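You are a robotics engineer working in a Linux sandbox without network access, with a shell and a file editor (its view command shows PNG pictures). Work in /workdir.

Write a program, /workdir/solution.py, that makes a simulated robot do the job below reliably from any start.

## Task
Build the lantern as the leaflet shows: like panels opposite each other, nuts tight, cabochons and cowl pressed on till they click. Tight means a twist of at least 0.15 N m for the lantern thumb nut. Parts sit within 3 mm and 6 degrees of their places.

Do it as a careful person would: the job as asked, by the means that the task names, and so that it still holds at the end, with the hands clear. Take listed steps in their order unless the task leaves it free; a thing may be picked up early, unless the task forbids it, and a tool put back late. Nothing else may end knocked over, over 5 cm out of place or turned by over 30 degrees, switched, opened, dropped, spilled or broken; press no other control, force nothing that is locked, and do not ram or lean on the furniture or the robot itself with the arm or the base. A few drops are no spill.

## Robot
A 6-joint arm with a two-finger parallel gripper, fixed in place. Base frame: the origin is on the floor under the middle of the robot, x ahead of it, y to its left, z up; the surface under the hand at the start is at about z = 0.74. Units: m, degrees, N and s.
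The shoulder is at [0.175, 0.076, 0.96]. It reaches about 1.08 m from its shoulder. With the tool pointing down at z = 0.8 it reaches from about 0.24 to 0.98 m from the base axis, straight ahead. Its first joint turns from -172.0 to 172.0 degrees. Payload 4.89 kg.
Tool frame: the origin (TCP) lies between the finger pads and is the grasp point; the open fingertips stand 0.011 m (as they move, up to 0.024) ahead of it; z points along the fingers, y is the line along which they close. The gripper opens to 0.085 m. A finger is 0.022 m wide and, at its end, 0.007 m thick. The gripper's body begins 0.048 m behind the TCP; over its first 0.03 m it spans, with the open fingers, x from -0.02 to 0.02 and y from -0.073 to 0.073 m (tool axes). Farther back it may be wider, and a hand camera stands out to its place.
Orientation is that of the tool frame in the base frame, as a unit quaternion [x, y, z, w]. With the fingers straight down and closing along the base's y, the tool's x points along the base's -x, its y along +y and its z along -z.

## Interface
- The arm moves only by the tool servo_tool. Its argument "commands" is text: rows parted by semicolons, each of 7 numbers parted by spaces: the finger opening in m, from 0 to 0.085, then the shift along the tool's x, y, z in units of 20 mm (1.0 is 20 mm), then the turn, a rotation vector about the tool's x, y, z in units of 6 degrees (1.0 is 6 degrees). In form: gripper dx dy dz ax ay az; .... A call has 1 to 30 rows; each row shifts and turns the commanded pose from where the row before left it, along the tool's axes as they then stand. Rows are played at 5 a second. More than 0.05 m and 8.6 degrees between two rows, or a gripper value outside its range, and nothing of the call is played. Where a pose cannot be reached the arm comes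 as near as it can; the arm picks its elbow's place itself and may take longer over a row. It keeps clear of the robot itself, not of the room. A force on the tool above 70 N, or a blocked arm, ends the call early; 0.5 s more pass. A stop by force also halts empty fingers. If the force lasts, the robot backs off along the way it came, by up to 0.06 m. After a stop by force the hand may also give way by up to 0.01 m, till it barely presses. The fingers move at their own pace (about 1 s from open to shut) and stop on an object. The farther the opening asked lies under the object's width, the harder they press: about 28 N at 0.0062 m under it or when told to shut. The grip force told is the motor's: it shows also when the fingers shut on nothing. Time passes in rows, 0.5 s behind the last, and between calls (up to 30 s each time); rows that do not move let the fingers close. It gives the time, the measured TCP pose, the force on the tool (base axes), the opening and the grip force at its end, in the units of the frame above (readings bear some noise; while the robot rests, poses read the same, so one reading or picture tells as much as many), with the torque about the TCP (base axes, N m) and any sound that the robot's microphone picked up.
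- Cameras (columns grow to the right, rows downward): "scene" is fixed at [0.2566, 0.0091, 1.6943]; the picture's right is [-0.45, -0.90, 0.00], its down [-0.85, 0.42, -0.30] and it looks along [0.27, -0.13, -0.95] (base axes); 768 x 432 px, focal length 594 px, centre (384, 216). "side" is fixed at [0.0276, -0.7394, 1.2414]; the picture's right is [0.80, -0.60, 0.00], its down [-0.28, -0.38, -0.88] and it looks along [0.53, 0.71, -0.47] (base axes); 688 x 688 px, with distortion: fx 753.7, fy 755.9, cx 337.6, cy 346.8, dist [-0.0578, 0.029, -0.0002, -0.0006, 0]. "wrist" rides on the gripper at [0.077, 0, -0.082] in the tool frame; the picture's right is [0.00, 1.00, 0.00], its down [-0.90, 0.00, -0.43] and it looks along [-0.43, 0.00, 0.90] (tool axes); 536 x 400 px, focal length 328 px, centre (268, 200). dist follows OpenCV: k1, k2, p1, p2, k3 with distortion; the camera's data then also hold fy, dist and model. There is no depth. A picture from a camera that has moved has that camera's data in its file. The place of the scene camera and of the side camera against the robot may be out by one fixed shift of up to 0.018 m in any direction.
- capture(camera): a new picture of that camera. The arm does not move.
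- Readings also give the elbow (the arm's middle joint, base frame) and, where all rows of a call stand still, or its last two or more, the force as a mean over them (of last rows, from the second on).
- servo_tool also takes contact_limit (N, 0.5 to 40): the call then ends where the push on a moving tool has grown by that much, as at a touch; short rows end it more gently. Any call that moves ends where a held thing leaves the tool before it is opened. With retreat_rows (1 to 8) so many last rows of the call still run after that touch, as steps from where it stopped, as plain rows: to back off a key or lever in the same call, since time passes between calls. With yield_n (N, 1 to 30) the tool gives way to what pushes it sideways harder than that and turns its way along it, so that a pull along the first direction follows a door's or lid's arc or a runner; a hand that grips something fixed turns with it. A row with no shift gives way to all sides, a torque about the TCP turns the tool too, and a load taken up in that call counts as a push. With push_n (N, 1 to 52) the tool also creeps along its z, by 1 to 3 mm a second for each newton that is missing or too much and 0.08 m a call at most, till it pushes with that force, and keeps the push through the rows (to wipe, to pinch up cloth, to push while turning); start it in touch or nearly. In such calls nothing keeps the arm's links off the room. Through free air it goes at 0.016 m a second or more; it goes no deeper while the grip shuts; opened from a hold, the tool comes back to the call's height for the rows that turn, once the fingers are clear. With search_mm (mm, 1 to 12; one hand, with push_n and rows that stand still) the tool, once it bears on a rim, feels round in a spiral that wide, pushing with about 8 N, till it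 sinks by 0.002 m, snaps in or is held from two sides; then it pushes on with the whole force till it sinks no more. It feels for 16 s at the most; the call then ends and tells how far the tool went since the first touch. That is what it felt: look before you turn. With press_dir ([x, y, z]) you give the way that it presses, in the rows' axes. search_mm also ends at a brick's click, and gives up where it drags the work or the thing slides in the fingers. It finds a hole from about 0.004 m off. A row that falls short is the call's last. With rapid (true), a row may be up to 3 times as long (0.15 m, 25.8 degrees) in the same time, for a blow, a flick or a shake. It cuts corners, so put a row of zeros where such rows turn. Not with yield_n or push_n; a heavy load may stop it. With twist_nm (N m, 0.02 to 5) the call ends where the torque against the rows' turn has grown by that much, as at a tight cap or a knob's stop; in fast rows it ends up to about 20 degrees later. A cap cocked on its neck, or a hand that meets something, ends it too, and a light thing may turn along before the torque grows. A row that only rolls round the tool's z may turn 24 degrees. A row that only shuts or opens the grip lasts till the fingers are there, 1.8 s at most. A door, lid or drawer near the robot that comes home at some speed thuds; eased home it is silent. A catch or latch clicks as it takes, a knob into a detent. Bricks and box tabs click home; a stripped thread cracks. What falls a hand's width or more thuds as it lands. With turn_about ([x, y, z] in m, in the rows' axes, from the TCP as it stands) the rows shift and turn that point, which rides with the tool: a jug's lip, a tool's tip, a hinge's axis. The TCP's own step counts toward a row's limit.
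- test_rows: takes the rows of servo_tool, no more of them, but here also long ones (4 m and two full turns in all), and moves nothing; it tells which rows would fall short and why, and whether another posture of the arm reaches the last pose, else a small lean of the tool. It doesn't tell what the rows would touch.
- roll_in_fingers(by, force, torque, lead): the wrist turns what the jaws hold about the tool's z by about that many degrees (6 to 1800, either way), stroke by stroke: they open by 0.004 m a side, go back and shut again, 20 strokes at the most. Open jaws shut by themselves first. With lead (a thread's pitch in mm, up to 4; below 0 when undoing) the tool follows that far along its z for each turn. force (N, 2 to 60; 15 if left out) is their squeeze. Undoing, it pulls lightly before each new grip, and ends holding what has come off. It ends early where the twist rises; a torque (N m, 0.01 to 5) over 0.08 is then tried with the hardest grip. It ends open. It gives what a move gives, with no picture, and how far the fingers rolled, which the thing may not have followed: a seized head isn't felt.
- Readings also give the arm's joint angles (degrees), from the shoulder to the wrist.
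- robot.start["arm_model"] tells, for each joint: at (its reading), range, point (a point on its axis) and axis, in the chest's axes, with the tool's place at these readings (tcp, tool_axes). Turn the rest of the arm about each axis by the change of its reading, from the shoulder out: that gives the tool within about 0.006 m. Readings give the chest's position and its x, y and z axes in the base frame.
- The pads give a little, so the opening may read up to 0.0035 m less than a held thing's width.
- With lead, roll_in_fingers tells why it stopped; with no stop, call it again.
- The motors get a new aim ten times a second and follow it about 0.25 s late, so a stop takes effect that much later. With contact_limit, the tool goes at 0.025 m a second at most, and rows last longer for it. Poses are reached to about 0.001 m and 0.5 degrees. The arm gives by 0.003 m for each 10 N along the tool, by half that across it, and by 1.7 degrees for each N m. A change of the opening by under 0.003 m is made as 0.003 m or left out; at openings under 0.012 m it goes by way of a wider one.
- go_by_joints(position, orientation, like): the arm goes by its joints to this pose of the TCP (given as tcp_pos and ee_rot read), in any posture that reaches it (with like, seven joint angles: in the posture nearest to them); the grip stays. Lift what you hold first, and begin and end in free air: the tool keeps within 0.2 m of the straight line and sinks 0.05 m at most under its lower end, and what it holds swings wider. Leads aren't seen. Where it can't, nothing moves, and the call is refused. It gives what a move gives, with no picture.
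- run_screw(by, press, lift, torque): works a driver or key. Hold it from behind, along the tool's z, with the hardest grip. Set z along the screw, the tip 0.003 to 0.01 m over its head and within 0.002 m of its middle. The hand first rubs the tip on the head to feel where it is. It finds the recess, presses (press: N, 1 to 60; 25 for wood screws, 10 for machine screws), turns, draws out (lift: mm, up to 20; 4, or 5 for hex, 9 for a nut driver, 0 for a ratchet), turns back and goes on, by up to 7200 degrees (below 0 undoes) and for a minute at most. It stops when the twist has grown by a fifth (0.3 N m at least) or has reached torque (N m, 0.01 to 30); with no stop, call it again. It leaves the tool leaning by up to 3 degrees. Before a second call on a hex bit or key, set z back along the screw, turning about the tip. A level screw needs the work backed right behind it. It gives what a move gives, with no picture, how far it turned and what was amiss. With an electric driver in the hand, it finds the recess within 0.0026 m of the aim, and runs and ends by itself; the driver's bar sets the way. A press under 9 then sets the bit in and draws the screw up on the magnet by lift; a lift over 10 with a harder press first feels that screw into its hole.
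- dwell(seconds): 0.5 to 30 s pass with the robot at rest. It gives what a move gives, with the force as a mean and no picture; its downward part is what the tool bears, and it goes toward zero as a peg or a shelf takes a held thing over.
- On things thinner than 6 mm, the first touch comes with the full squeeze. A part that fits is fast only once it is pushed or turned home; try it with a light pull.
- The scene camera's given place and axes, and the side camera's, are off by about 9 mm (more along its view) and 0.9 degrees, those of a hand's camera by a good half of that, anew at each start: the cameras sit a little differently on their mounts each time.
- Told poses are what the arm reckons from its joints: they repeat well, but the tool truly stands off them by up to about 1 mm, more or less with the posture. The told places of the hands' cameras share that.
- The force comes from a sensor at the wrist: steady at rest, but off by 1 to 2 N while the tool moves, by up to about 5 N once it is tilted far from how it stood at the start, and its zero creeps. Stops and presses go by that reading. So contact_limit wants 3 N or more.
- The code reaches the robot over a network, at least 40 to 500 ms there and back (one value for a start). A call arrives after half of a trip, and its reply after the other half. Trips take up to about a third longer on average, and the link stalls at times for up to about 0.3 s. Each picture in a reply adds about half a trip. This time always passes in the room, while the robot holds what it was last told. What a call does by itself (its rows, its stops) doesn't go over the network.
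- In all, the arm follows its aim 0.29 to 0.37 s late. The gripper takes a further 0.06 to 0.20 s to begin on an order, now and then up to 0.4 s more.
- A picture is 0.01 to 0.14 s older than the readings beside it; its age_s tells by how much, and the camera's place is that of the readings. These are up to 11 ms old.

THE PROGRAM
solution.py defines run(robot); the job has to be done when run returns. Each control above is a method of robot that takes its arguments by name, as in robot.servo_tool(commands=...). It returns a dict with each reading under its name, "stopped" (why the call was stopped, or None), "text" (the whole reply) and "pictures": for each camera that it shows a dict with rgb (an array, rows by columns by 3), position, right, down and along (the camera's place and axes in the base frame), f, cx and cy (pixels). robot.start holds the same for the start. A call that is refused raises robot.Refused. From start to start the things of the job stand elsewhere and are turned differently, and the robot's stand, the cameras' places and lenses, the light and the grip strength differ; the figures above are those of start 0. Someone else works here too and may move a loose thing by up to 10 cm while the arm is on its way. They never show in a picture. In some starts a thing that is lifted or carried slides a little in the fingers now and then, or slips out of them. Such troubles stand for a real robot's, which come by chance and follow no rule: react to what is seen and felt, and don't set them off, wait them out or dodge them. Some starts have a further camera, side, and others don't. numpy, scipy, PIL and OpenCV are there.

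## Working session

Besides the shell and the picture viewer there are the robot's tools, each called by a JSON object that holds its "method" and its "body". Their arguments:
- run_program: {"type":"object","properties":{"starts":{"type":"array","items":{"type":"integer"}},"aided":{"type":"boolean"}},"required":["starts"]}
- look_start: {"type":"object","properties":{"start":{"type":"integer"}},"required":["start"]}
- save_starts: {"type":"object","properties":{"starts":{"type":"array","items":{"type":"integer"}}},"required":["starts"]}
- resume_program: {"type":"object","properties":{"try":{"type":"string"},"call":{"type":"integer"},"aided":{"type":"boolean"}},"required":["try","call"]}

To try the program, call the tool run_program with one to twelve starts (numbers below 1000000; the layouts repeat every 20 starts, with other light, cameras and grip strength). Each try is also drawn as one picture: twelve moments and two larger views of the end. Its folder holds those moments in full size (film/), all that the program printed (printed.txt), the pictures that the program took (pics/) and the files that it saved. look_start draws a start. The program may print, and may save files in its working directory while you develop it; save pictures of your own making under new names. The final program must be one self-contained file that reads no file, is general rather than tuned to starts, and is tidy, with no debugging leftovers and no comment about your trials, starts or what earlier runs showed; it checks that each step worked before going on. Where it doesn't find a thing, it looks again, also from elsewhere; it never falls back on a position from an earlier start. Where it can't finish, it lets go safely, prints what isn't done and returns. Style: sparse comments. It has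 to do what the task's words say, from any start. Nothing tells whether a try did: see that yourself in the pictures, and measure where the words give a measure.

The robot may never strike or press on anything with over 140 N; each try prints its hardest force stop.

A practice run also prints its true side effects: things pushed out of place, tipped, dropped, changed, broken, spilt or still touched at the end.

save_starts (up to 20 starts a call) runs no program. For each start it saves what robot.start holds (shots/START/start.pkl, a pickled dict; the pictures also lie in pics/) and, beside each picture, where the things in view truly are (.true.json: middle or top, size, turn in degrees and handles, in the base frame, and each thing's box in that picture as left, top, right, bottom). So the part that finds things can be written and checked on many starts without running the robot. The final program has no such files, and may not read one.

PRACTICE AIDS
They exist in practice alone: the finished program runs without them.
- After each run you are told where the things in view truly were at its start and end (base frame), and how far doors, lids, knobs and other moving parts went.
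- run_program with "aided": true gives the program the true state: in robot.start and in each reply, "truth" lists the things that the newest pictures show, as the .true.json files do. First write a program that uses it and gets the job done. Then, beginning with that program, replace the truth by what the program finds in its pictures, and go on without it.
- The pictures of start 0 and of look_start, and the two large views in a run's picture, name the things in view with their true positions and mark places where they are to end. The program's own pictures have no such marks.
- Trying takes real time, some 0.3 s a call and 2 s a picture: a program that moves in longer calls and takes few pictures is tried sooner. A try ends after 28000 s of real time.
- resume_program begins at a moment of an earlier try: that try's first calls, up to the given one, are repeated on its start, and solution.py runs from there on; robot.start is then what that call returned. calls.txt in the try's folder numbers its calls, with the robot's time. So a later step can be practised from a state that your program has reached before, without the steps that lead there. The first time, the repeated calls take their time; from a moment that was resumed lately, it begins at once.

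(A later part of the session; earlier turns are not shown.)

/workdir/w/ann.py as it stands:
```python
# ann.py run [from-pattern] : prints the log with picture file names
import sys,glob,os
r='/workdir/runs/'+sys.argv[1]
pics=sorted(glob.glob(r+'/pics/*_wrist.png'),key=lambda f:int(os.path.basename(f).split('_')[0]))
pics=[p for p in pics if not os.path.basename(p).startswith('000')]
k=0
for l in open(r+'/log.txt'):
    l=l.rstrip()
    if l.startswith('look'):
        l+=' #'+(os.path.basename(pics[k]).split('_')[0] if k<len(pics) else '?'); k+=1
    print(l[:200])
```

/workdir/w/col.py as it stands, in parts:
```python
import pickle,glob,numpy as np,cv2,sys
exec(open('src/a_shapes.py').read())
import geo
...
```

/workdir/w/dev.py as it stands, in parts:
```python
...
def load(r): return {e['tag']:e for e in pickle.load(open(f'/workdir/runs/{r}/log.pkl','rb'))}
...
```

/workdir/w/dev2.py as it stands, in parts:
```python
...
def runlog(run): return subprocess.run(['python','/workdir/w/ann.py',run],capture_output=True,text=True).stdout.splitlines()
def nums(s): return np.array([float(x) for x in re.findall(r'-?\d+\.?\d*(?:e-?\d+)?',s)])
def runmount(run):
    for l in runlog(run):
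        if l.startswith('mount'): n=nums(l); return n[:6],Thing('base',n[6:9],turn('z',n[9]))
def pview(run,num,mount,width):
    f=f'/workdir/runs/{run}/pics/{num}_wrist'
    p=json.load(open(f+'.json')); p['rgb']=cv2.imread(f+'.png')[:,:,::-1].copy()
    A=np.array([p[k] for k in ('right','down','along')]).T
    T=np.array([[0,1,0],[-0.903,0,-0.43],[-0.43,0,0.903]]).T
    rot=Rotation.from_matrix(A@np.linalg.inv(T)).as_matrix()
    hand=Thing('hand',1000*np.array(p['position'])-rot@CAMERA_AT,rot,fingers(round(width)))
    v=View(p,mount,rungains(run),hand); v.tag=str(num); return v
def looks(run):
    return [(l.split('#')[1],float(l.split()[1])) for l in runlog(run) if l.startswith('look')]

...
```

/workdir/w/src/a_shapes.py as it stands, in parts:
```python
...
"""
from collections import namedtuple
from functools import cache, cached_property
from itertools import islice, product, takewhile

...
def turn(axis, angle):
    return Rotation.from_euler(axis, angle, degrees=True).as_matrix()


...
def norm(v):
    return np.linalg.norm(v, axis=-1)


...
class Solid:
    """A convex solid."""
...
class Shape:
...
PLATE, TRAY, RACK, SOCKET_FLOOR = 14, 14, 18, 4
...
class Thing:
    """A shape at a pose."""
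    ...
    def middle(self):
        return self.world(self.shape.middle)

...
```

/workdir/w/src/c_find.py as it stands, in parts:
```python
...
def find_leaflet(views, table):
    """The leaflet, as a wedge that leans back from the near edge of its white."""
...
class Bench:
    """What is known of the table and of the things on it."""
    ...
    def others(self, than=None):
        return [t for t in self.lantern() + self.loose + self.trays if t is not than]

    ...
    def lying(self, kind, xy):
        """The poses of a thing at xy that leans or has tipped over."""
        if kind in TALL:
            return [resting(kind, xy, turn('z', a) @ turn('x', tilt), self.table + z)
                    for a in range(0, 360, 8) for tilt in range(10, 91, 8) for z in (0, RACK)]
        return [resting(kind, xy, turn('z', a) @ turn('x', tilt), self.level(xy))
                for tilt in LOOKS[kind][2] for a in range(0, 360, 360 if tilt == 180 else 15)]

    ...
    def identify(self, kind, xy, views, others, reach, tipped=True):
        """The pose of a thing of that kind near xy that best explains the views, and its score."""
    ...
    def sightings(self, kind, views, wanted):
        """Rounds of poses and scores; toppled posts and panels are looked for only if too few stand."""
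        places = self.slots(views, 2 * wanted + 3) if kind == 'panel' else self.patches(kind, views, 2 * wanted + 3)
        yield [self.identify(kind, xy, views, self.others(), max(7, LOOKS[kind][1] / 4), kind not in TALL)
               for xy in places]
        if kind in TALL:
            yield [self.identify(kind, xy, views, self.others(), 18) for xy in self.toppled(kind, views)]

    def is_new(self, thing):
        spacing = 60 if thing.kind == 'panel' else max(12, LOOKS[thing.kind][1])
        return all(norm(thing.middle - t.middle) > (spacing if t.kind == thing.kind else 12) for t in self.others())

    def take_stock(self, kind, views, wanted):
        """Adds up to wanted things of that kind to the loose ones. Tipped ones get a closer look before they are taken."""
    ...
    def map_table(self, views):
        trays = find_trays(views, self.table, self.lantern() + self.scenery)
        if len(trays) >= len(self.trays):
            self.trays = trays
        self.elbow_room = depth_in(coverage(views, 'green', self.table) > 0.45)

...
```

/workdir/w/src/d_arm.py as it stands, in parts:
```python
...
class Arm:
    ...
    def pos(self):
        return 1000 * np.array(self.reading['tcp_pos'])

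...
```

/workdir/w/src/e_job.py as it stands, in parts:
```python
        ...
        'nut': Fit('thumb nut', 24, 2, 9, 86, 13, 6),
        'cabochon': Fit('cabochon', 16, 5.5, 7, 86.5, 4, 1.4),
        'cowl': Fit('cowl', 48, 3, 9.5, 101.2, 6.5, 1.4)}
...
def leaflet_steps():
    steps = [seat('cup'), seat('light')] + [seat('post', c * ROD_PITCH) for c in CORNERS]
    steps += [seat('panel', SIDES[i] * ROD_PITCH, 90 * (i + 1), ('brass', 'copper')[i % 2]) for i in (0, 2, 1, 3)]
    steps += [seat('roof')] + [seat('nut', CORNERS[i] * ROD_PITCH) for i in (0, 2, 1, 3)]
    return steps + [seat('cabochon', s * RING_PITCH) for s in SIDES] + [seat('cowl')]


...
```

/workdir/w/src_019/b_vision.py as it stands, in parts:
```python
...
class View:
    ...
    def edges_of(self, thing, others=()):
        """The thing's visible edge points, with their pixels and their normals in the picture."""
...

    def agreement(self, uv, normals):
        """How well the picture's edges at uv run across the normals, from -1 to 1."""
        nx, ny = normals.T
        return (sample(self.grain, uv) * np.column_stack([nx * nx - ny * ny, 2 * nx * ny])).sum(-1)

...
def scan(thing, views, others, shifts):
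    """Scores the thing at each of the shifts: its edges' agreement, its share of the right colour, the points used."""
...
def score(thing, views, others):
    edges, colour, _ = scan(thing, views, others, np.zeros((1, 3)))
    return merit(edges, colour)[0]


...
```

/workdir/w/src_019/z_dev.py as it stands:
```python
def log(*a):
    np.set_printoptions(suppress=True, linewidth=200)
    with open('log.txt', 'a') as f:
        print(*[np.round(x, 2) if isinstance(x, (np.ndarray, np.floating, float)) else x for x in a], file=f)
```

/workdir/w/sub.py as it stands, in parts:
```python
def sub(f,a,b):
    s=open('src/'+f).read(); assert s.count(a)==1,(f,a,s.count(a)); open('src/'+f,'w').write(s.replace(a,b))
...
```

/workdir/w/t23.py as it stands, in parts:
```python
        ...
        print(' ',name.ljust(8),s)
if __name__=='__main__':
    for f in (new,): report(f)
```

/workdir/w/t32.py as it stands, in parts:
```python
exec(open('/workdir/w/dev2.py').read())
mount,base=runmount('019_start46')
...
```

```bash
cd /workdir; python - <<'E'
import glob,re,numpy as np
tr=[];fl=[]
for f in sorted(glob.glob('runs/01[89]_*/log.txt')+glob.glob('runs/033_*/log.txt')):
    L=open(f).read().split('== ')[0].splitlines()
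    p=[l for l in L if 'found panel' in l]
    print(f.split('/')[1],[ (l.split(']')[1].split()[1]+l.split()[-1][0]) for l in p])
E
grep -h -B0 'SETBACK' runs/01[1-9]_*/log.txt | grep -E 'left the' | cut -c1-100
```

```text
018_start27 ['0.859', '0.771', '0.767', '0.667']
018_start28 ['0.89', '0.781', '0.737', '0.557']
018_start30 ['0.789', '0.777', '0.761', '0.767']
018_start31 ['0.829', '0.771', '0.627', '0.537']
018_start32 ['0.849', '0.787', '0.731', '0.439', '0.339', '0.379', '0.339', '0.87']
018_start33 ['0.839', '0.81', '0.767', '0.697']
018_start34 ['0.759', '0.747', '0.571', '0.57']
018_start35 ['0.849', '0.811', '0.797', '0.797']
018_start39 ['0.829', '0.817', '0.791', '0.797']
018_start40 ['0.849', '0.837', '0.81', '0.557']
018_start41 ['0.819', '0.781', '0.737', '0.667']
018_start42 ['0.829', '0.781', '0.767', '0.767']
019_start27 ['0.85T', '0.77T', '0.77T', '0.77T']
019_start28 ['0.84T', '0.78T', '0.76T', '0.75T']
019_start31 ['0.84T', '0.83T', '0.78T', '0.75T']
019_start41 ['0.81T', '0.78T', '0.73T', '0.73T']
019_start42 ['0.85T', '0.84T', '0.8T', '0.8T']
019_start43 ['0.85T', '0.77T', '0.74T', '0.74T']
019_start44 ['0.78T', '0.78T', '0.76T', '0.74T']
019_start45 ['0.77T', '0.76T', '0.74T', '0.7T']
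019_start46 ['0.84T', '0.83T', '0.8T', '0.74T']
019_start47 ['0.85T', '0.79T', '0.77T', '0.77T']
019_start48 ['0.84T', '0.77T', '0.75T', '0.75T']
019_start49 ['0.8T', '0.78T', '0.75T', '0.75T']
033_start0 ['0.81T', '0.81T', '0.77T', '0.75T']
033_start1 ['0.85T', '0.84T', '0.81T', '0.77T']
033_start2 ['0.87T', '0.82T', '0.81T', '0.77T']
033_start3 ['0.87T', '0.8T', '0.79T', '0.77T']
033_start4 ['0.82T', '0.81T', '0.8T', '0.77T']
033_start5 ['0.83T', '0.81T', '0.8T', '0.8T']
033_start6 ['0.9T', '0.84T', '0.82T', '0.8T']
033_start7 ['0.86T', '0.8T', '0.78T', '0.71T']
SETBACK the post left the fingers 231.0
SETBACK stopped in row 5: the held thing left the tool; the commanded pose is now the measured one 8
SETBACK stopped in row 6: the held thing left the tool; the commanded pose is now the measured one 8
SETBACK stopped in row 7: the held thing left the tool; the commanded pose is now the measured one 1
SETBACK stopped in row 4: the held thing left the tool; the commanded pose is now the measured one 8
SETBACK stopped in row 5: the held thing left the tool; the commanded pose is now the measured one 2
SETBACK stopped in row 8: the held thing left the tool; the commanded pose is now the measured one 2
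SETBACK stopped in row 5: the held thing left the tool; the commanded pose is now the measured one 4
SETBACK stopped in row 5: the held thing left the tool; the commanded pose is now the measured one 1
SETBACK stopped in row 4: the held thing left the tool; the commanded pose is now the measured one 1
SETBACK stopped in row 7: the held thing left the tool; the commanded pose is now the measured one 4
SETBACK stopped in row 6: the held thing left the tool; the commanded pose is now the measured one 7
SETBACK stopped in row 7: the held thing left the tool; the commanded pose is now the measured one 8
SETBACK stopped in row 10: the held thing left the tool; the commanded pose is now the measured one 
SETBACK stopped in row 6: the held thing left the tool; the commanded pose is now the measured one 4
SETBACK stopped in row 7: the held thing left the tool; the commanded pose is now the measured one 4
SETBACK stopped in row 5: the held thing left the tool; the commanded pose is now the measured one 1
SETBACK stopped in row 5: the held thing left the tool; the commanded pose is now the measured one 3
SETBACK stopped in row 7: the held thing left the tool; the commanded pose is now the measured one 5
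SETBACK stopped in row 5: the held thing left the tool; the commanded pose is now the measured one 1
```

```bash
cd /workdir/w; export OMP_NUM_THREADS=1 OPENBLAS_NUM_THREADS=1; cat > dev4.py <<'E'
exec(open('/workdir/w/dev2.py').read())
import io,contextlib
os.makedirs('/workdir/w/cache',exist_ok=True)
def surveyed(run):
    mount,base=runmount(run); b=Bench(); b.base=base; b.table=base.pos[2]-14
    fn=f'/workdir/w/cache/{run}.pkl'
    if not os.path.exists(fn):
        vs=[pview(run,n,mount,w) for n,w in looks(run)[:12]]
        b.scenery=find_leaflet(vs,b.table); b.map_table(vs); steps=leaflet_steps()
        with contextlib.redirect_stdout(io.StringIO()):
            for kind in ('roof', 'post', 'panel', 'cowl', 'cup', 'light', 'nut', 'cabochon'):
                b.take_stock(kind,vs,sum(s.kind==kind for s in steps))
        P=lambda ts:[(t.kind,t.pos,t.rot,t.shape.colour,t.shape.corners,t.metal) for t in ts]
        pickle.dump(dict(loose=P(b.loose),trays=P(b.trays),scenery=P(b.scenery),room=b.elbow_room),open(fn,'wb'))
    s=pickle.load(open(fn,'rb'))
    b.loose=[]
    for k,p,r,c,co,m in s['loose']: t=Thing(k,p,r); t.metal=m; b.loose.append(t)
    b.trays=[Thing(k,p,r,Shape(c,[Solid(co)])) for k,p,r,c,co,m in s['trays']]
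    b.scenery=[Thing(k,p,r,Shape(c,[Solid(co)])) for k,p,r,c,co,m in s['scenery']]
    b.elbow_room=s['room']
    return mount,b
def state_at(run,num):
    """bench (without fallen things) at picture num, and the remaining steps"""
    mount,b=surveyed(run); steps=leaflet_steps(); last=None; k=-1; metal=None
    for l in runlog(run):
        if l.startswith('=='):
            if k>=0:
                i=next((i for i,s in enumerate(steps) if s.kind==steps[0].kind and s.metal==metal),0); b.fitted.append(steps.pop(i))
            k+=1
        if l.startswith('  confirm'):
            kind=l.split()[1]; p=nums(l)[:3]
            c=[t for t in b.loose if t.kind==kind and norm(t.pos-p)<20]
            last=c[0] if c else None
        if l.startswith('  held') and last in b.loose: b.loose.remove(last); metal=last.metal
        if l.startswith('  lantern') and nums(l)[-1]>.36: n=nums(l); b.base=Thing('base',n[:3],turn('z',n[3]))
        if l.startswith('  front'): n=nums(l.replace('float64','')); b.front=tuple(n[:2])
        if l.startswith('look') and int(l.split('#')[1])>=num: break
    return mount,b,steps
def views_of(run,mount,numbers):
    w=dict(looks(run)); return [pview(run,n,mount,w[str(n)]) for n in numbers]
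if __name__=='__main__' and len(sys.argv)>1 and sys.argv[1]=='cache':
    for r in sys.argv[2:]: surveyed(r); print(r,'done',flush=True)
E
(python dev4.py cache 033_start0 033_start1 033_start2 033_start3 019_start28 > o0.txt 2>&1 &  python dev4.py cache 033_start4 033_start5 033_start6 033_start7 019_start46 > o1.txt 2>&1; wait); cat o0.txt o1.txt
for s in 1 2 3; do echo "=== $s"; python ann.py 033_start$s | sed -n '/DROP/,$p' | awk '/^look/{printf "%s ", $3; next} {print substr($0,1,110)}' | grep -E 'found|close look' | head -24; done
```

```text
033_start0 done
033_start1 done
033_start2 done
033_start3 done
019_start28 done
033_start4 done
033_start5 done
033_start6 done
033_start7 done
019_start46 done
=== 1
#203 #206 #208   found panel [580.4   78.02 744.45] 4 0.81 False
  found panel [498.57 -29.54 744.36] 2 0.62 False
  found panel [502.06   4.11 744.31] 2 0.33 False
#238 #240 #243   found panel [578.87  77.7  744.61] 5 0.82 True
  found panel [576.78  50.08 759.53] 90 0.79 False
#245 #247 #250   close look [582.79  77.22 786.21] 5.02 [-0.    0.09  1.  ] 0.77
#267 #269 #271   found panel [ 582.96 -429.8   744.39] 2 0.56 True
  found panel [ 616.49 -150.85  748.5 ] 82 0.82 True
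#274 #276 #278   close look [ 593.71 -423.24  769.82] 45.45 [0.14 0.7  0.7 ] 0.21
#282 #285 #287   found panel [ 660.26 -464.07  755.48] 90 0.5 True
#290 #292 #294   close look [ 649.88 -127.95  754.1 ] 81.26 [0.15 0.98 0.15] 0.83
#315 #317 #319   close look [659.12 -72.9  759.83] 89.68 [-0.02  1.    0.01] 0.84
#342 #344 #346   close look [ 658.34 -422.61  755.89] 89.47 [-0.01  1.    0.01] 0.62
#369 #371 #373   close look [ 433.28 -429.27  755.99] 90.0 [-0.  1.  0.] 0.77
#394 #396 #398   close look [ 434.56 -431.56  755.92] 88.94 [0.02 1.   0.02] 0.55
#412 #414 #416   found panel [ 477.52 -442.01  746.32] 87 0.66 True
#419 #421 #423   close look [ 437.85 -432.56  755.49] 87.82 [0.01 1.   0.04] 0.73
#436 #438 #440   found panel [ 481.4  -441.19  755.82] 90 0.66 True
#442 #444 #447   close look [ 438.93 -431.41  746.88] 75.55 [0.01 0.97 0.25] 0.65
#465 #467 #469   close look [ 440.48 -433.5   748.2 ] 89.75 [-0.22  0.97  0.  ] 0.62
#488 #490 #492   close look [ 439.32 -430.29  756.21] 89.64 [0.   1.   0.01] 0.7
=== 2
#212 #214 #216   found panel [458.8  172.06 744.4 ] 0 0.71 True
#218 #221 #223   close look [458.58 171.94 787.  ] 0.06 [0. 0. 1.] 0.64
#268 #270 #272   found panel [458.36  57.4  744.76] 5 0.76 True
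#274 #276 #278   close look [461.73  57.44 786.28] 5.25 [-0.    0.09  1.  ] 0.67
#316 #318 #320   found panel [528.52 171.52 744.75] 2 0.7 True
#322 #324 #326   close look [526.83 171.21 786.2 ] 2.49 [ 0.   -0.04  1.  ] 0.65
=== 3
#225 #227 #229   found panel [554.07 -44.13 743.9 ] 3 0.79 True
#231 #234 #236   close look [555.92 -44.2  785.23] 3.56 [-0.    0.06  1.  ] 0.72
#273 #275 #278   found panel [634.19  63.07 743.86] 3 0.79 True
#280 #282 #284   close look [636.38  62.97 785.39] 3.49 [-0.    0.06  1.  ] 0.75
```

```bash
cd /workdir; for f in runs/01[1-9]_*/log.txt; do awk -v f=$(echo $f | cut -d/ -f2) '/^==/{k=$2} /confirm/{c=$0} /SETBACK.*left the/{sub(/^ *confirm /,"",c); print f, k, "|", substr(c,1,36), "|", $5, substr($0, index($0,"one")+4)}' $f; done | cut -c1-140; sed -n 1,3p runs/019_start28/calls.txt | cut -c1-200
```

```text
012_start0 post | post [556.64  86.07 743.64] [ 1.51 - | the BACK the post left the fingers 231.0
015_start24 cup | cup [ 492.67 -387.69  744.77] [-0. - | 5: 86.2
015_start26 cup | cup [ 641.65 -438.46  743.86] [ 0.26 | 6: 84.9
015_start26 cabochon | cabochon [ 511.67 -409.75  754.11] [ | 7: 1369.3
015_start36 cup | cup [ 590.38 -539.7   743.54] [ 0.04 | 4: 89.0
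015_start36 post | post [628.19  41.5  743.33] [ 0.5  - | 5: 273.4
018_start28 post | post [ 726.46 -121.22  744.04] [ 0.1 | 8: 214.4 [ 726.  -120.7  967.6] 0.0
018_start28 panel | panel [594.37  32.97 744.37] [1.18 0 | 5: 450.6 [593.9  33.1 936.1] 0.0
018_start28 nut | nut [ 624.1  -467.28  754.16] [0.04  | 5: 1082.7 [ 623.4 -467.1  893.5] 8.8
018_start28 nut | nut [ 624.8  -521.23  754.3 ] [-0.04 | 4: 1118.6 [ 634.7 -386.2  903.2] 8.8
018_start32 roof | roof [ 534.4  -286.8   754.67] [-0.0 | 7: 448.2 [ 533.8 -286.4  904.3] 25.7
018_start32 nut | nut [ 360.94 -263.94  753.95] [-0.05 | 6: 704.8 [ 361.2 -263.3  900.8] 8.9
018_start33 cup | cup [ 591.75 -594.51  744.58] [0.23  | 7: 85.1 [ 591.1 -594.4  901.6] 28.5
018_start33 cup | cup [ 591.8  -594.15  744.17] [-0.04 | 10: 118.8 [ 626.2 -268.3  901.5] 28.1
018_start33 post | post [646.91  -9.36 744.1 ] [ 0.03 - | 6: 427.2 [ 637.1 -225.7  966.9] 0.0
019_start28 panel | panel [581.29 -79.99 744.93] [-0.07  | 7: 475.4 [580.9 -80.1 965.4] 0.0
019_start45 nut | nut [ 454.28 -382.86  753.91] [ 0.05 | 5: 1035.9 [ 454.7 -382.6  794.2] 8.4
019_start46 panel | panel [609.39 163.74 744.52] [ 0.76  | 5: 386.9 [650.3 -19.8 963.4] 0.0
019_start49 nut | nut [ 472.07 -196.45  753.76] [ 0.11 | 7: 509.3 [ 472.8 -196.6  903.2] 8.4
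019_start49 cabochon | cabochon [ 408.93 -312.59  753.66] [ | 5: 1320.9 [ 472.1 -195.5  904.2] 0.0
1 1.6 s servo_tool
2 3.8 s servo_tool
3 4.1 s capture
```

```bash
cd /workdir/w; export OMP_NUM_THREADS=1 OPENBLAS_NUM_THREADS=1; cp -r src src_033; cat > t33.py <<'E'
exec(open('/workdir/w/dev4.py').read().split("if __name__")[0])
CASES=[('033_start0',(221,224,226)),('033_start0',(285,287,290)),('033_start0',(389,391,393)),('033_start1',(238,240,243)),('033_start1',(267,269,271)),('033_start1',(282,285,287)),('033_start1',(342,344,346)),
('033_start4',(255,257,259)),('033_start5',(205,207,209)),('033_start5',(268,270,272)),('033_start6',(225,227,230)),('033_start6',(427,429,431)),('033_start6',(468,470,472)),('033_start6',(476,479,481)),('033_start6',(483,485,487))]
def exposure(thing, views, others):
    return sum(len(v.edges_of(thing, others)[0]) for v in views) / (1 + sum(len(v.edges_of(thing)[0]) for v in views))
if __name__=='__main__':
  for run,ns in CASES[int(sys.argv[1])::2]:
    mount,b,steps=state_at(run,ns[0]); vs=views_of(run,mount,ns); t0=time.time()
    print(run,ns)
    for r,found in enumerate(b.sightings('panel',vs,1)):
        for t,g in found:
            if g>.3: print('   ',r,t.middle.round(),round(t.tilt),round(g,2),'exp',round(exposure(t,vs,b.others()),2),b.is_new(t))
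    print('   time',round(time.time()-t0,1))
E
python t33.py 0 > o0.txt 2>&1 & python t33.py 1 > o1.txt 2>&1; wait; cat o0.txt o1.txt
```

```text
033_start0 (221, 224, 226)
    0 [404.  59. 785.] 1 0.58 exp 0.24 False
    0 [484. 175. 785.] 0 0.58 exp 0.45 False
    1 [ 397. -213.  768.] 50 0.54 exp 0.8 True
    1 [ 470. -159.  752.] 89 0.48 exp 0.21 True
    1 [ 429. -245.  758.] 65 0.54 exp 0.62 True
   time 29.4
033_start0 (389, 391, 393)
    1 [437. 118. 758.] 90 0.77 exp 0.69 True
    1 [418. -42. 752.] 84 0.85 exp 0.99 True
    1 [ 504. -222.  790.] 84 0.5 exp 0.49 True
   time 54.4
033_start1 (267, 269, 271)
    0 [ 584. -431.  786.] 1 0.51 exp 0.49 True
    1 [ 650. -127.  754.] 82 0.82 exp 0.77 True
   time 20.6
033_start1 (342, 344, 346)
   time 1.2
033_start5 (205, 207, 209)
    0 [453.  58. 786.] 1 0.57 exp 0.36 False
    1 [477. -63. 795.] 5 0.62 exp 0.68 True
    1 [453.  56. 796.] 6 0.64 exp 0.56 False
   time 41.5
033_start6 (225, 227, 230)
    0 [602. 108. 786.] 2 0.31 exp 0.62 False
    0 [607. 159. 786.] 1 0.55 exp 0.5 False
    1 [582. -50. 751.] 83 0.89 exp 0.86 True
   time 43.8
033_start6 (468, 470, 472)
    0 [ 663. -288.  786.] 1 0.31 exp 0.6 True
    1 [ 555. -211.  754.] 86 0.77 exp 0.98 True
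   time 21.7
033_start6 (483, 485, 487)
    1 [ 558. -209.  747.] 88 0.85 exp 0.5 True
    1 [ 572. -252.  741.] 88 0.31 exp 0.28 True
   time 27.0
033_start0 (285, 287, 290)
    0 [ 477. -329.  785.] 4 0.43 exp 0.46 True
    1 [429. -33. 753.] 83 0.84 exp 0.94 True
    1 [ 403. -214.  793.] 86 0.58 exp 0.81 True
   time 28.5
033_start1 (238, 240, 243)
    0 [583.  77. 786.] 5 0.85 exp 0.61 False
    0 [564.  38. 786.] 1 0.32 exp 0.73 False
    1 [535.  53. 760.] 89 0.83 exp 0.76 False
   time 17.7
033_start1 (282, 285, 287)
   time 1.3
033_start4 (255, 257, 259)
    1 [426.   1. 758.] 88 0.82 exp 0.95 True
   time 36.7
033_start5 (268, 270, 272)
    1 [528.   0. 760.] 89 0.8 exp 0.86 True
   time 21.5
033_start6 (427, 429, 431)
    0 [ 689. -293.  786.] 1 0.32 exp 0.71 True
    1 [ 557. -222.  756.] 90 0.89 exp 1.0 True
   time 25.5
033_start6 (476, 479, 481)
    0 [ 692. -294.  786.] 3 0.43 exp 0.37 True
    1 [ 559. -203.  749.] 89 0.87 exp 0.91 True
    1 [ 379. -442.  784.] 88 0.52 exp 0.99 True
   time 27.2
```

```bash
cd /workdir; for f in runs/01[1-9]_*/log.txt; do awk -v f=$(echo $f | cut -d/ -f2) '/^==/{k=$2} /lowered/{c=$2} /pushed 8/{print f, k, c, substr($0, index($0,"}")+1, 70)}' $f; done | cut -c1-140; grep -h lowered runs/01[89]_*/log.txt | wc -l
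```

```text
012_start0 cup 9.7  [ -1.2   -0.15 -10.  ] [-0.7  0.5  0.6]  stopped in row 8: it sank an
012_start0 post 103.4  [  2.06  -0.36 -65.  ] [ 1.9 -0.4  1.4]  
012_start15 light 1.5  [-2.61 -0.85  0.2 ] [1.2 0.3 0.4]  stopped in row 8: it sank and bear
012_start15 light 1.8  [ 2.2 -0.6 -0.9] [0.4 1.4 0.3]  stopped in row 8: it sank and bears a
012_start15 nut 13.2  [-1.4  -1.03 -6.8 ] [0.2 0.6 0.8]  stopped in row 8: it sank and bear
012_start15 cowl 3.1  [-0.77  0.05 -0.1 ] [2.1 1.3 1. ]  stopped in row 8: it sank and bear
012_start15 cowl 3.0  [1.3 0.2 0. ] [-1.3  0.8  1.6]  stopped in row 8: it sank and bears a
012_start15 cowl 3.0  [-1.2 -0.4  0. ] [1.5 1.8 0.8]  stopped in row 8: it sank and bears a
012_start15 cowl 3.1  [ 0.05 -0.65 -0.4 ] [0.6 0.8 0.6]  stopped in row 8: it sank and bear
012_start15 cowl 3.2  [ 0.15 -0.59 -0.4 ] [0.6 1.1 0.7]  stopped in row 8: it sank and bear
012_start15 cowl 3.2  [ 0.02 -0.67 -0.2 ] [1.1 0.7 0.8]  stopped in row 8: it sank and bear
012_start15 cowl 3.0  [-0.2  0.1 -0.1] [1.2 1.2 0.3]  stopped in row 8: it sank and bears a
012_start15 cowl 3.2  [-0.08 -0.86 -0.2 ] [0.5 0.9 0.5]  stopped in row 8: it sank and bear
012_start15 cowl 3.0  [-0.3  0.  -0.1] [0.8 1.  0.8]  stopped in row 8: it sank and bears a
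012_start15 cowl 2.9  [-0.2  0.  -0.2] [0.2 1.9 0.9]  stopped in row 8: it sank and bears a
012_start15 cowl 3.3  [-0.08 -0.85 -0.4 ] [0.3 1.2 0.3]  stopped in row 8: it sank and bear
012_start15 cowl 2.9  [-0.2  0.  -0.1] [1.  0.2 0.4]  stopped in row 8: it sank and bears a
012_start15 cowl 3.2  [-0.06 -0.98 -0.2 ] [0.4 1.5 1.8]  stopped in row 8: it sank and bear
012_start15 cowl 3.0  [-0.2  0.  -0.2] [1.1 1.1 0.2]  stopped in row 8: it sank and bears a
012_start15 cowl 3.1  [-0.14 -0.99 -0.2 ] [1.2 1.  0.8]  stopped in row 8: it sank and bear
014_start15 nut 12.2  [-0.92 -0.41 -6.  ] [0.3 0.9 0.4]  stopped in row 8: it sank and bear
014_start2 nut 12.7  [-1.59  0.09 -6.7 ] [ 0.8 -0.3  0.4]  stopped in row 8: it sank and b
015_start23 nut 12.5  [-1.65  0.01 -6.4 ] [-2.7 -0.2  0.5]  stopped in row 8: it sank and b
015_start23 nut 13.0  [-1.07  0.69 -6.6 ] [ 0.3 -0.3  1.7]  stopped in row 8: it sank and b
015_start24 nut 13.1  [-2.68  0.57 -6.4 ] [ 0.8 -0.2  1. ]  stopped in row 8: it sank and b
015_start24 nut 11.9  [-0.14  0.2  -5.8 ] [ 0.4 -0.1 -1.1]  stopped in row 8: it sank and b
015_start25 nut 12.7  [-1.72 -0.49 -6.3 ] [ 0.4 -0.2  1. ]  stopped in row 8: it sank and b
015_start26 nut 12.3  [-0.45  0.69 -6.  ] [ 1.5 -0.6  0.4]  stopped in row 8: it sank and b
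015_start26 nut 12.6  [-0.99  0.27 -6.6 ] [ 0.  -0.7  0.3]  stopped in row 8: it sank and b
015_start26 nut 12.9  [-1.41 -0.06 -7.  ] [-0.8  0.2  0.2]  stopped in row 8: it sank and b
015_start27 cup 8.2  [-1.6 -0.8 -8.1] [0.1 0.5 0.5]  stopped in row 8: it sank and bears a
015_start29 cup 7.9  [-1.53 -1.17 -7.6 ] [0.9 1.3 0. ]  stopped in row 8: it sank and bear
015_start29 nut 12.1  [-0.56 -0.75 -5.7 ] [0.7 0.7 0.8]  stopped in row 8: it sank and bear
015_start29 nut 12.9  [-1.84  0.18 -6.4 ] [ 0.3 -0.3  1.7]  stopped in row 8: it sank and b
015_start30 cup 8.3  [-1.81 -0.77 -8.2 ] [ 1.1 -0.1  0.1]  stopped in row 8: it sank and b
015_start30 nut 12.1  [-0.93  0.86 -6.2 ] [ 0.6 -0.6 -0.3]  stopped in row 8: it sank and b
015_start30 nut 11.4  [-0.78  0.33 -6.7 ] [ 0.2 -1.4  0.7]  stopped in row 8: it sank and b
015_start34 cup 7.6  [-2.29  0.13 -7.6 ] [ 0.9  0.4 -0.6]  stopped in row 8: it sank and b
015_start34 nut 11.2  [-0.53 -0.19 -6.3 ] [0.7 0.4 0.6]  stopped in row 8: it sank and bear
015_start34 nut 11.0  [-1.52  0.22 -5.9 ] [ 0.3 -0.6 -0.6]  stopped in row 8: it sank and b
015_start37 nut 13.1  [-1.12 -1.46 -6.6 ] [0.9 0.3 1.6]  stopped in row 8: it sank and bear
018_start27 roof 14.7  [ 3.26  0.28 -3.5 ] [-0.3  1.9  4.9]  
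018_start27 roof 11.4  [ 2.5 -0.5 -1. ] [-2.3  0.1  4.8]  
018_start27 roof 13.8  [ 2.5 -0.7  0. ] [-0.3  1.6  4.9]  
018_start27 roof 13.9  [ 0.15 -3.02  0.1 ] [-0.2 -0.2  3.2]  
018_start27 roof 14.0  [-0.5 -2.5 -0.1] [1.5 0.9 6. ]  
018_start27 roof 14.0  [-0.1 -2.8  0.1] [-0.5  0.5  4. ]  
018_start27 roof 13.8  [ 0.76 -3.2   0.1 ] [ 0.  -0.4  4. ]  
018_start27 roof 13.9  [-0.3 -3.   0. ] [0.2 0.1 5.4]  
018_start27 roof 13.9  [-0.1 -2.7 -0.1] [1.1 0.3 4.8]  
018_start27 roof 13.8  [-0.35 -2.7   0.1 ] [0.2 0.3 3.9]  
018_start27 roof 13.9  [-0.1 -2.9  0. ] [1.2 0.  2.4]  
018_start27 roof 14.0  [-0.7 -3.   0. ] [ 1.8 -0.7  3.1]  
018_start27 roof 13.8  [-0.63 -2.91  0.1 ] [0.8 0.8 3.8]  
018_start27 roof 13.9  [-0.1 -2.6  0. ] [0.  0.6 5.6]  
018_start27 roof 14.0  [ 0.  -3.2 -0.2] [1.2 0.5 4. ]  
018_start27 roof 13.9  [-0.63 -2.96 -0.1 ] [-0.2  1.1  4. ]  
018_start27 roof 13.8  [ 0.8 -2.8  0. ] [ 0.7 -0.5  4.1]  
018_start27 roof 13.8  [ 0.  -2.8  0.4] [0.5 1.6 6. ]  
018_start27 roof 12.0  [ 0.66 -3.2  -0.  ] [ 0.  -0.1  3.6]  
018_start27 roof 12.3  [-0.6 -2.4 -0.1] [ 0.6 -0.1  3.4]  
018_start27 roof 12.2  [-0.2 -2.9 -0.2] [0.4 1.4 4.4]  
018_start27 roof 12.3  [ 0.36 -2.94 -0.1 ] [1.6 0.6 3.5]  
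018_start27 roof 12.2  [-0.9 -3.2  0. ] [1.4 0.1 3. ]  
018_start27 roof 12.2  [-0.5 -3.1  0.1] [0.9 0.3 3. ]  
018_start27 roof 12.2  [ 2.36  0.11 -0.  ] [0.1 2.1 5.1]  
018_start27 roof 12.2  [3.1 0.5 0.1] [0.9 2.2 3.9]  
018_start27 roof 12.3  [ 2.3 -0.7 -0.4] [0.7 4.9 3.8]  
018_start30 roof 14.4  [ -1.72   0.96 -14.4 ] [ 0.2 -0.9 -3.1]  stopped in row 8: it sank an
018_start30 nut 12.4  [ 0.    0.92 -6.7 ] [ 0.6 -0.7  0.3]  stopped in row 8: it sank and b
018_start30 cabochon 3.7  [-1.22  1.58 -2.7 ] [-0.8 -1.8  0.3]  stopped in row 8: it sank and b
018_start30 cowl 4.1  [-1.22  0.22 -2.6 ] [ 0.4 -2.   0.4]  stopped in row 8: it sank and b
018_start32 cabochon 3.9  [-2.29  1.36 -2.8 ] [-1.   0.3  0.2]  stopped in row 8: it sank and b
018_start32 cowl 4.4  [-1.69 -0.53 -2.6 ] [0.9 0.4 0.3]  stopped in row 8: it sank and bear
018_start33 cup 1.9  [ 0.35 -0.98 -0.2 ] [ 2.   0.3 -0.1]  stopped in row 8: it sank and b
018_start33 post 18.5  [  1.6   -5.32 -22.5 ] [1.5 1.9 6. ]  
018_start33 nut 13.0  [-0.54  1.49 -6.5 ] [ 0.  -1.4  0.5]  stopped in row 8: it sank and b
018_start34 cup 7.6  [-2.07 -0.07 -7.6 ] [ 1.2 -0.5 -0.2]  stopped in row 8: it sank and b
018_start34 nut 11.8  [-1.29  0.17 -6.6 ] [ 0.5  0.5 -0.3]  stopped in row 8: it sank and b
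018_start34 nut 12.2  [-1.6   1.14 -6.6 ] [-0.8 -0.6  0.6]  stopped in row 8: it sank and b
018_start35 nut 11.7  [-1.05  0.14 -5.3 ] [ 0.  -0.9 -0.6]  stopped in row 8: it sank and b
018_start39 nut 11.6  [-1.42  0.72 -6.2 ] [-2.8  0.1 -0.2]  stopped in row 8: it sank and b
018_start39 nut 12.2  [ 0.75  0.56 -7.1 ] [ 0.6 -0.2  0. ]  stopped in row 8: it sank and b
018_start39 nut 13.0  [-0.3   1.97 -6.8 ] [ 1.2 -0.3 -0.4]  stopped in row 8: it sank and b
018_start40 cowl 4.4  [-1.35 -0.16 -2.5 ] [ 2.2  1.3 -0.9]  stopped in row 8: it sank and b
019_start28 cup 8.6  [-1.1   0.58 -8.5 ] [ 0.2 -0.4  0.4]  stopped in row 8: it sank and b
019_start31 nut 13.1  [-2.05  0.36 -6.4 ] [ 0.7 -0.4  1. ]  stopped in row 8: it sank and b
019_start31 nut 12.8  [-1.05 -0.19 -7.9 ] [-0.2  0.   1.2]  stopped in row 8: it sank and b
019_start31 nut 12.7  [-0.79  0.99 -6.7 ] [-0.1 -0.4  1. ]  stopped in row 8: it sank and b
019_start31 cabochon 3.9  [ 0.78 -1.98 -2.6 ] [-0.1  0.6  1.1]  stopped in row 8: it sank and b
019_start31 cabochon 3.8  [ 0.99 -2.66 -2.9 ] [-0.9 -0.1  0.3]  stopped in row 8: it sank and b
019_start31 cabochon 4.0  [-1.99  0.13 -2.8 ] [ 1.7 -1.6  0.9]  stopped in row 8: it sank and b
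019_start41 nut 12.3  [-1.41  0.32 -7.  ] [ 0.5 -0.5  2.1]  stopped in row 8: it sank and b
019_start41 nut 11.8  [-0.84  0.67 -6.1 ] [ 0.8 -0.1  2.4]  stopped in row 8: it sank and b
019_start42 light 2.0  [-2.57 -0.98  0.2 ] [ 0.6  1.2 -0.1]  stopped in row 8: it sank and b
019_start42 light 2.1  [-0.3 -0.1 -0.1] [-0.4  0.4  1.2]  stopped in row 8: it sank and bear
019_start42 light 1.9  [ 1.3 -1.1 -0.7] [ 1.5 10.   7. ]  
019_start43 cup 8.0  [-1.95  0.16 -8.3 ] [1.2 1.1 0. ]  stopped in row 8: it sank and bear
019_start43 nut 12.7  [-0.8   0.76 -6.9 ] [-0.9 -0.5  1.4]  stopped in row 8: it sank and b
019_start44 panel 81.9  [ -0.41  -0.11 -79.9 ] [-2.7 -0.6  1.1]  
019_start44 nut 11.5  [-1.42 -0.54 -5.3 ] [1.1 0.8 0.7]  stopped in row 8: it sank and bear
019_start47 nut 12.1  [-1.21 -0.11 -6.4 ] [-0.2  0.2  0.7]  stopped in row 8: it sank and b
019_start47 nut 13.4  [-1.93  0.25 -6.7 ] [-0.4 -1.   1. ]  stopped in row 8: it sank and b
019_start48 cup 8.1  [-2.34  0.18 -8.3 ] [-0.2 -1.4  0.2]  stopped in row 8: it sank and b
462
```

```bash
cd /workdir/w; export OMP_NUM_THREADS=1 OPENBLAS_NUM_THREADS=1; python - <<'E'
from sub import *
sub('a_shapes.py','from collections import namedtuple\n','from collections import namedtuple\nfrom copy import copy\n')
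sub('b_vision.py','''    def agreement(self, uv, normals):''','''    def without(self, things):
        """The view with the edges of these things left out."""
        free, view = np.ones(self.size[::-1], np.uint8), copy(self)
        for thing in things:
            u, v = self.edges_of(thing, [t for t in things if t is not thing])[1].round().astype(int).T
            free[v, u] = 0
        view.grain = self.grain * cv2.erode(free, np.ones((5, 5), np.uint8))[..., None]
        return view

    def agreement(self, uv, normals):''')
sub('c_find.py','for tilt in range(10, 91, 8) for z in (0, RACK)]','for tilt in range(2, 91, 8) for z in (0, RACK)]')
E
sed -i 's/for r,found in enumerate(b.sightings(.panel.,vs,1)):/vs=[v.without(b.others()) for v in vs]\n    for r,found in enumerate(b.sightings("panel",vs,1)):/' t33.py
python t33.py 0 > o0.txt 2>&1 & python t33.py 1 > o1.txt 2>&1; wait; cat o0.txt o1.txt
```

```text
033_start0 (221, 224, 226)
    0 [484. 175. 785.] 0 0.55 exp 0.45 False
   time 35.3
033_start0 (389, 391, 393)
    1 [437. 118. 758.] 90 0.77 exp 0.69 True
    1 [418. -42. 752.] 84 0.79 exp 0.99 True
   time 61.1
033_start1 (267, 269, 271)
    1 [ 650. -127.  754.] 82 0.74 exp 0.77 True
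   time 22.9
033_start1 (342, 344, 346)
   time 1.4
033_start5 (205, 207, 209)
    1 [477. -67. 800.] 4 0.37 exp 0.84 True
   time 43.4
033_start6 (225, 227, 230)
    1 [582. -50. 751.] 83 0.62 exp 0.86 True
   time 45.6
033_start6 (468, 470, 472)
    1 [ 554. -211.  754.] 86 0.71 exp 0.98 True
   time 25.3
033_start6 (483, 485, 487)
    1 [ 558. -209.  747.] 88 0.84 exp 0.5 True
    1 [ 572. -252.  741.] 88 0.32 exp 0.28 True
   time 29.3
033_start0 (285, 287, 290)
    0 [ 477. -317.  785.] 2 0.4 exp 0.52 True
    0 [ 517. -317.  785.] 0 0.4 exp 0.21 True
    1 [429. -33. 753.] 83 0.76 exp 0.94 True
   time 33.7
033_start1 (238, 240, 243)
    0 [583.  77. 786.] 5 0.82 exp 0.61 False
    1 [535.  53. 760.] 89 0.82 exp 0.76 False
   time 20.4
033_start1 (282, 285, 287)
   time 1.4
033_start4 (255, 257, 259)
    1 [426.   1. 758.] 88 0.72 exp 0.95 True
   time 42.1
033_start5 (268, 270, 272)
    1 [528.   0. 760.] 89 0.67 exp 0.86 True
   time 24.3
033_start6 (427, 429, 431)
    1 [ 557. -222.  756.] 90 0.79 exp 1.0 True
   time 27.4
033_start6 (476, 479, 481)
    1 [ 559. -203.  749.] 89 0.79 exp 0.91 True
    1 [ 379. -442.  784.] 88 0.52 exp 0.99 True
   time 28.1
```

```bash
cd /workdir/w; export OMP_NUM_THREADS=1 OPENBLAS_NUM_THREADS=1; cat > t34.py <<'E'
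exec(open('/workdir/w/t33.py').read().split("if __name__=='__main__':\n  for")[0])
out=[]
for run,ns in CASES[int(sys.argv[1])::2]:
    mount,b,steps=state_at(run,ns[0]); vs=views_of(run,mount,ns); ms=[v.without(b.others()) for v in vs]
    cands=[f for found in b.sightings('panel',vs,1) for f in found]
    if ns[0] in (342,): cands.append(b.identify('panel',np.array([660,-423.]),vs,b.others(),14))
    if ns[0] in (483,): cands.append(b.identify('panel',np.array([693,-296.]),vs,b.others(),14))
    for t,g in cands:
        if g>.4 and b.is_new(t):
            e,c,n=scan(t,vs,b.others(),np.zeros((1,3)))
            print(run,ns[0],t.middle.round(),round(t.tilt),round(g,2),'masked',round(score(t,ms,b.others()),2),'exp',round(exposure(t,vs,b.others()),2),'edges',e.round(2),'col',c.round(2),'each',[round(float(score(t,[v],b.others())),2) for v in vs],flush=True)
E
python t34.py 0 > o0.txt 2>&1 & python t34.py 1 > o1.txt 2>&1; wait; cat o0.txt o1.txt
```

```text
033_start0 221 [ 397. -213.  768.] 50 0.54 masked 0.01 exp 0.8 edges [0.3] col [0.57] each [0.0, -0.0, 0.47]
033_start0 221 [ 470. -159.  752.] 89 0.48 masked 0.02 exp 0.21 edges [0.5] col [0.81] each [-0.02, 0.51, 0.39]
033_start0 221 [ 429. -245.  758.] 65 0.54 masked 0.01 exp 0.62 edges [0.4] col [0.61] each [0.0, 0.02, 0.54]
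033_start0 389 [437. 118. 758.] 90 0.77 masked 0.75 exp 0.69 edges [0.75] col [0.96] each [0.0, 0.71, 0.71]
033_start0 389 [418. -42. 752.] 84 0.85 masked 0.78 exp 0.99 edges [0.84] col [0.95] each [0.82, 0.8, 0.82]
033_start0 389 [ 504. -222.  790.] 84 0.5 masked 0.05 exp 0.49 edges [0.56] col [0.97] each [0.64, 0.3, 0.0]
033_start1 267 [ 584. -431.  786.] 1 0.51 masked -0.06 exp 0.49 edges [0.25] col [0.74] each [0.48, -0.12, 0.0]
033_start1 267 [ 650. -127.  754.] 82 0.82 masked 0.73 exp 0.77 edges [0.82] col [0.93] each [0.8, 0.8, 0.67]
033_start1 342 [ 672. -423.  756.] 84 0.41 masked 0.07 exp 0.37 edges [0.33] col [0.96] each [0.07, 0.19, 0.49]
033_start5 205 [477. -63. 795.] 5 0.62 masked 0.5 exp 0.68 edges [0.59] col [0.74] each [0.34, 0.5, 0.68]
033_start6 225 [582. -50. 751.] 83 0.89 masked 0.62 exp 0.86 edges [0.89] col [0.95] each [0.86, 0.84, 0.86]
033_start6 468 [ 555. -211.  754.] 86 0.77 masked 0.71 exp 0.98 edges [0.76] col [0.93] each [0.74, 0.78, 0.68]
033_start6 483 [ 558. -209.  747.] 88 0.85 masked 0.79 exp 0.5 edges [0.79] col [0.97] each [0.61, 0.55, 0.85]
033_start6 483 [ 705. -293.  753.] 84 0.76 masked 0.0 exp 0.2 edges [0.84] col [0.] each [0.14, 0.15, 0.14]
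033_start0 285 [ 477. -329.  785.] 4 0.43 masked 0.06 exp 0.46 edges [0.1] col [0.79] each [0.4, -0.07, 0.0]
033_start0 285 [429. -33. 753.] 83 0.84 masked 0.75 exp 0.94 edges [0.83] col [0.96] each [0.8, 0.83, 0.76]
033_start0 285 [ 403. -214.  793.] 86 0.58 masked 0.01 exp 0.81 edges [0.26] col [0.45] each [-0.0, 0.59, -0.04]
033_start4 255 [426.   1. 758.] 88 0.82 masked 0.7 exp 0.95 edges [0.8] col [0.94] each [0.77, 0.76, 0.78]
033_start5 268 [528.   0. 760.] 89 0.8 masked 0.67 exp 0.86 edges [0.8] col [0.95] each [0.79, 0.71, 0.79]
033_start6 427 [ 557. -222.  756.] 90 0.89 masked 0.79 exp 1.0 edges [0.89] col [0.94] each [0.87, 0.81, 0.87]
033_start6 476 [ 692. -294.  786.] 3 0.43 masked 0.2 exp 0.37 edges [0.5] col [0.55] each [0.37, 0.41, 0.15]
033_start6 476 [ 559. -203.  749.] 89 0.87 masked 0.79 exp 0.91 edges [0.88] col [0.93] each [0.83, 0.83, 0.84]
033_start6 476 [ 379. -442.  784.] 88 0.52 masked 0.39 exp 0.99 edges [0.54] col [0.48] each [0.0, 0.47, 0.0]
```

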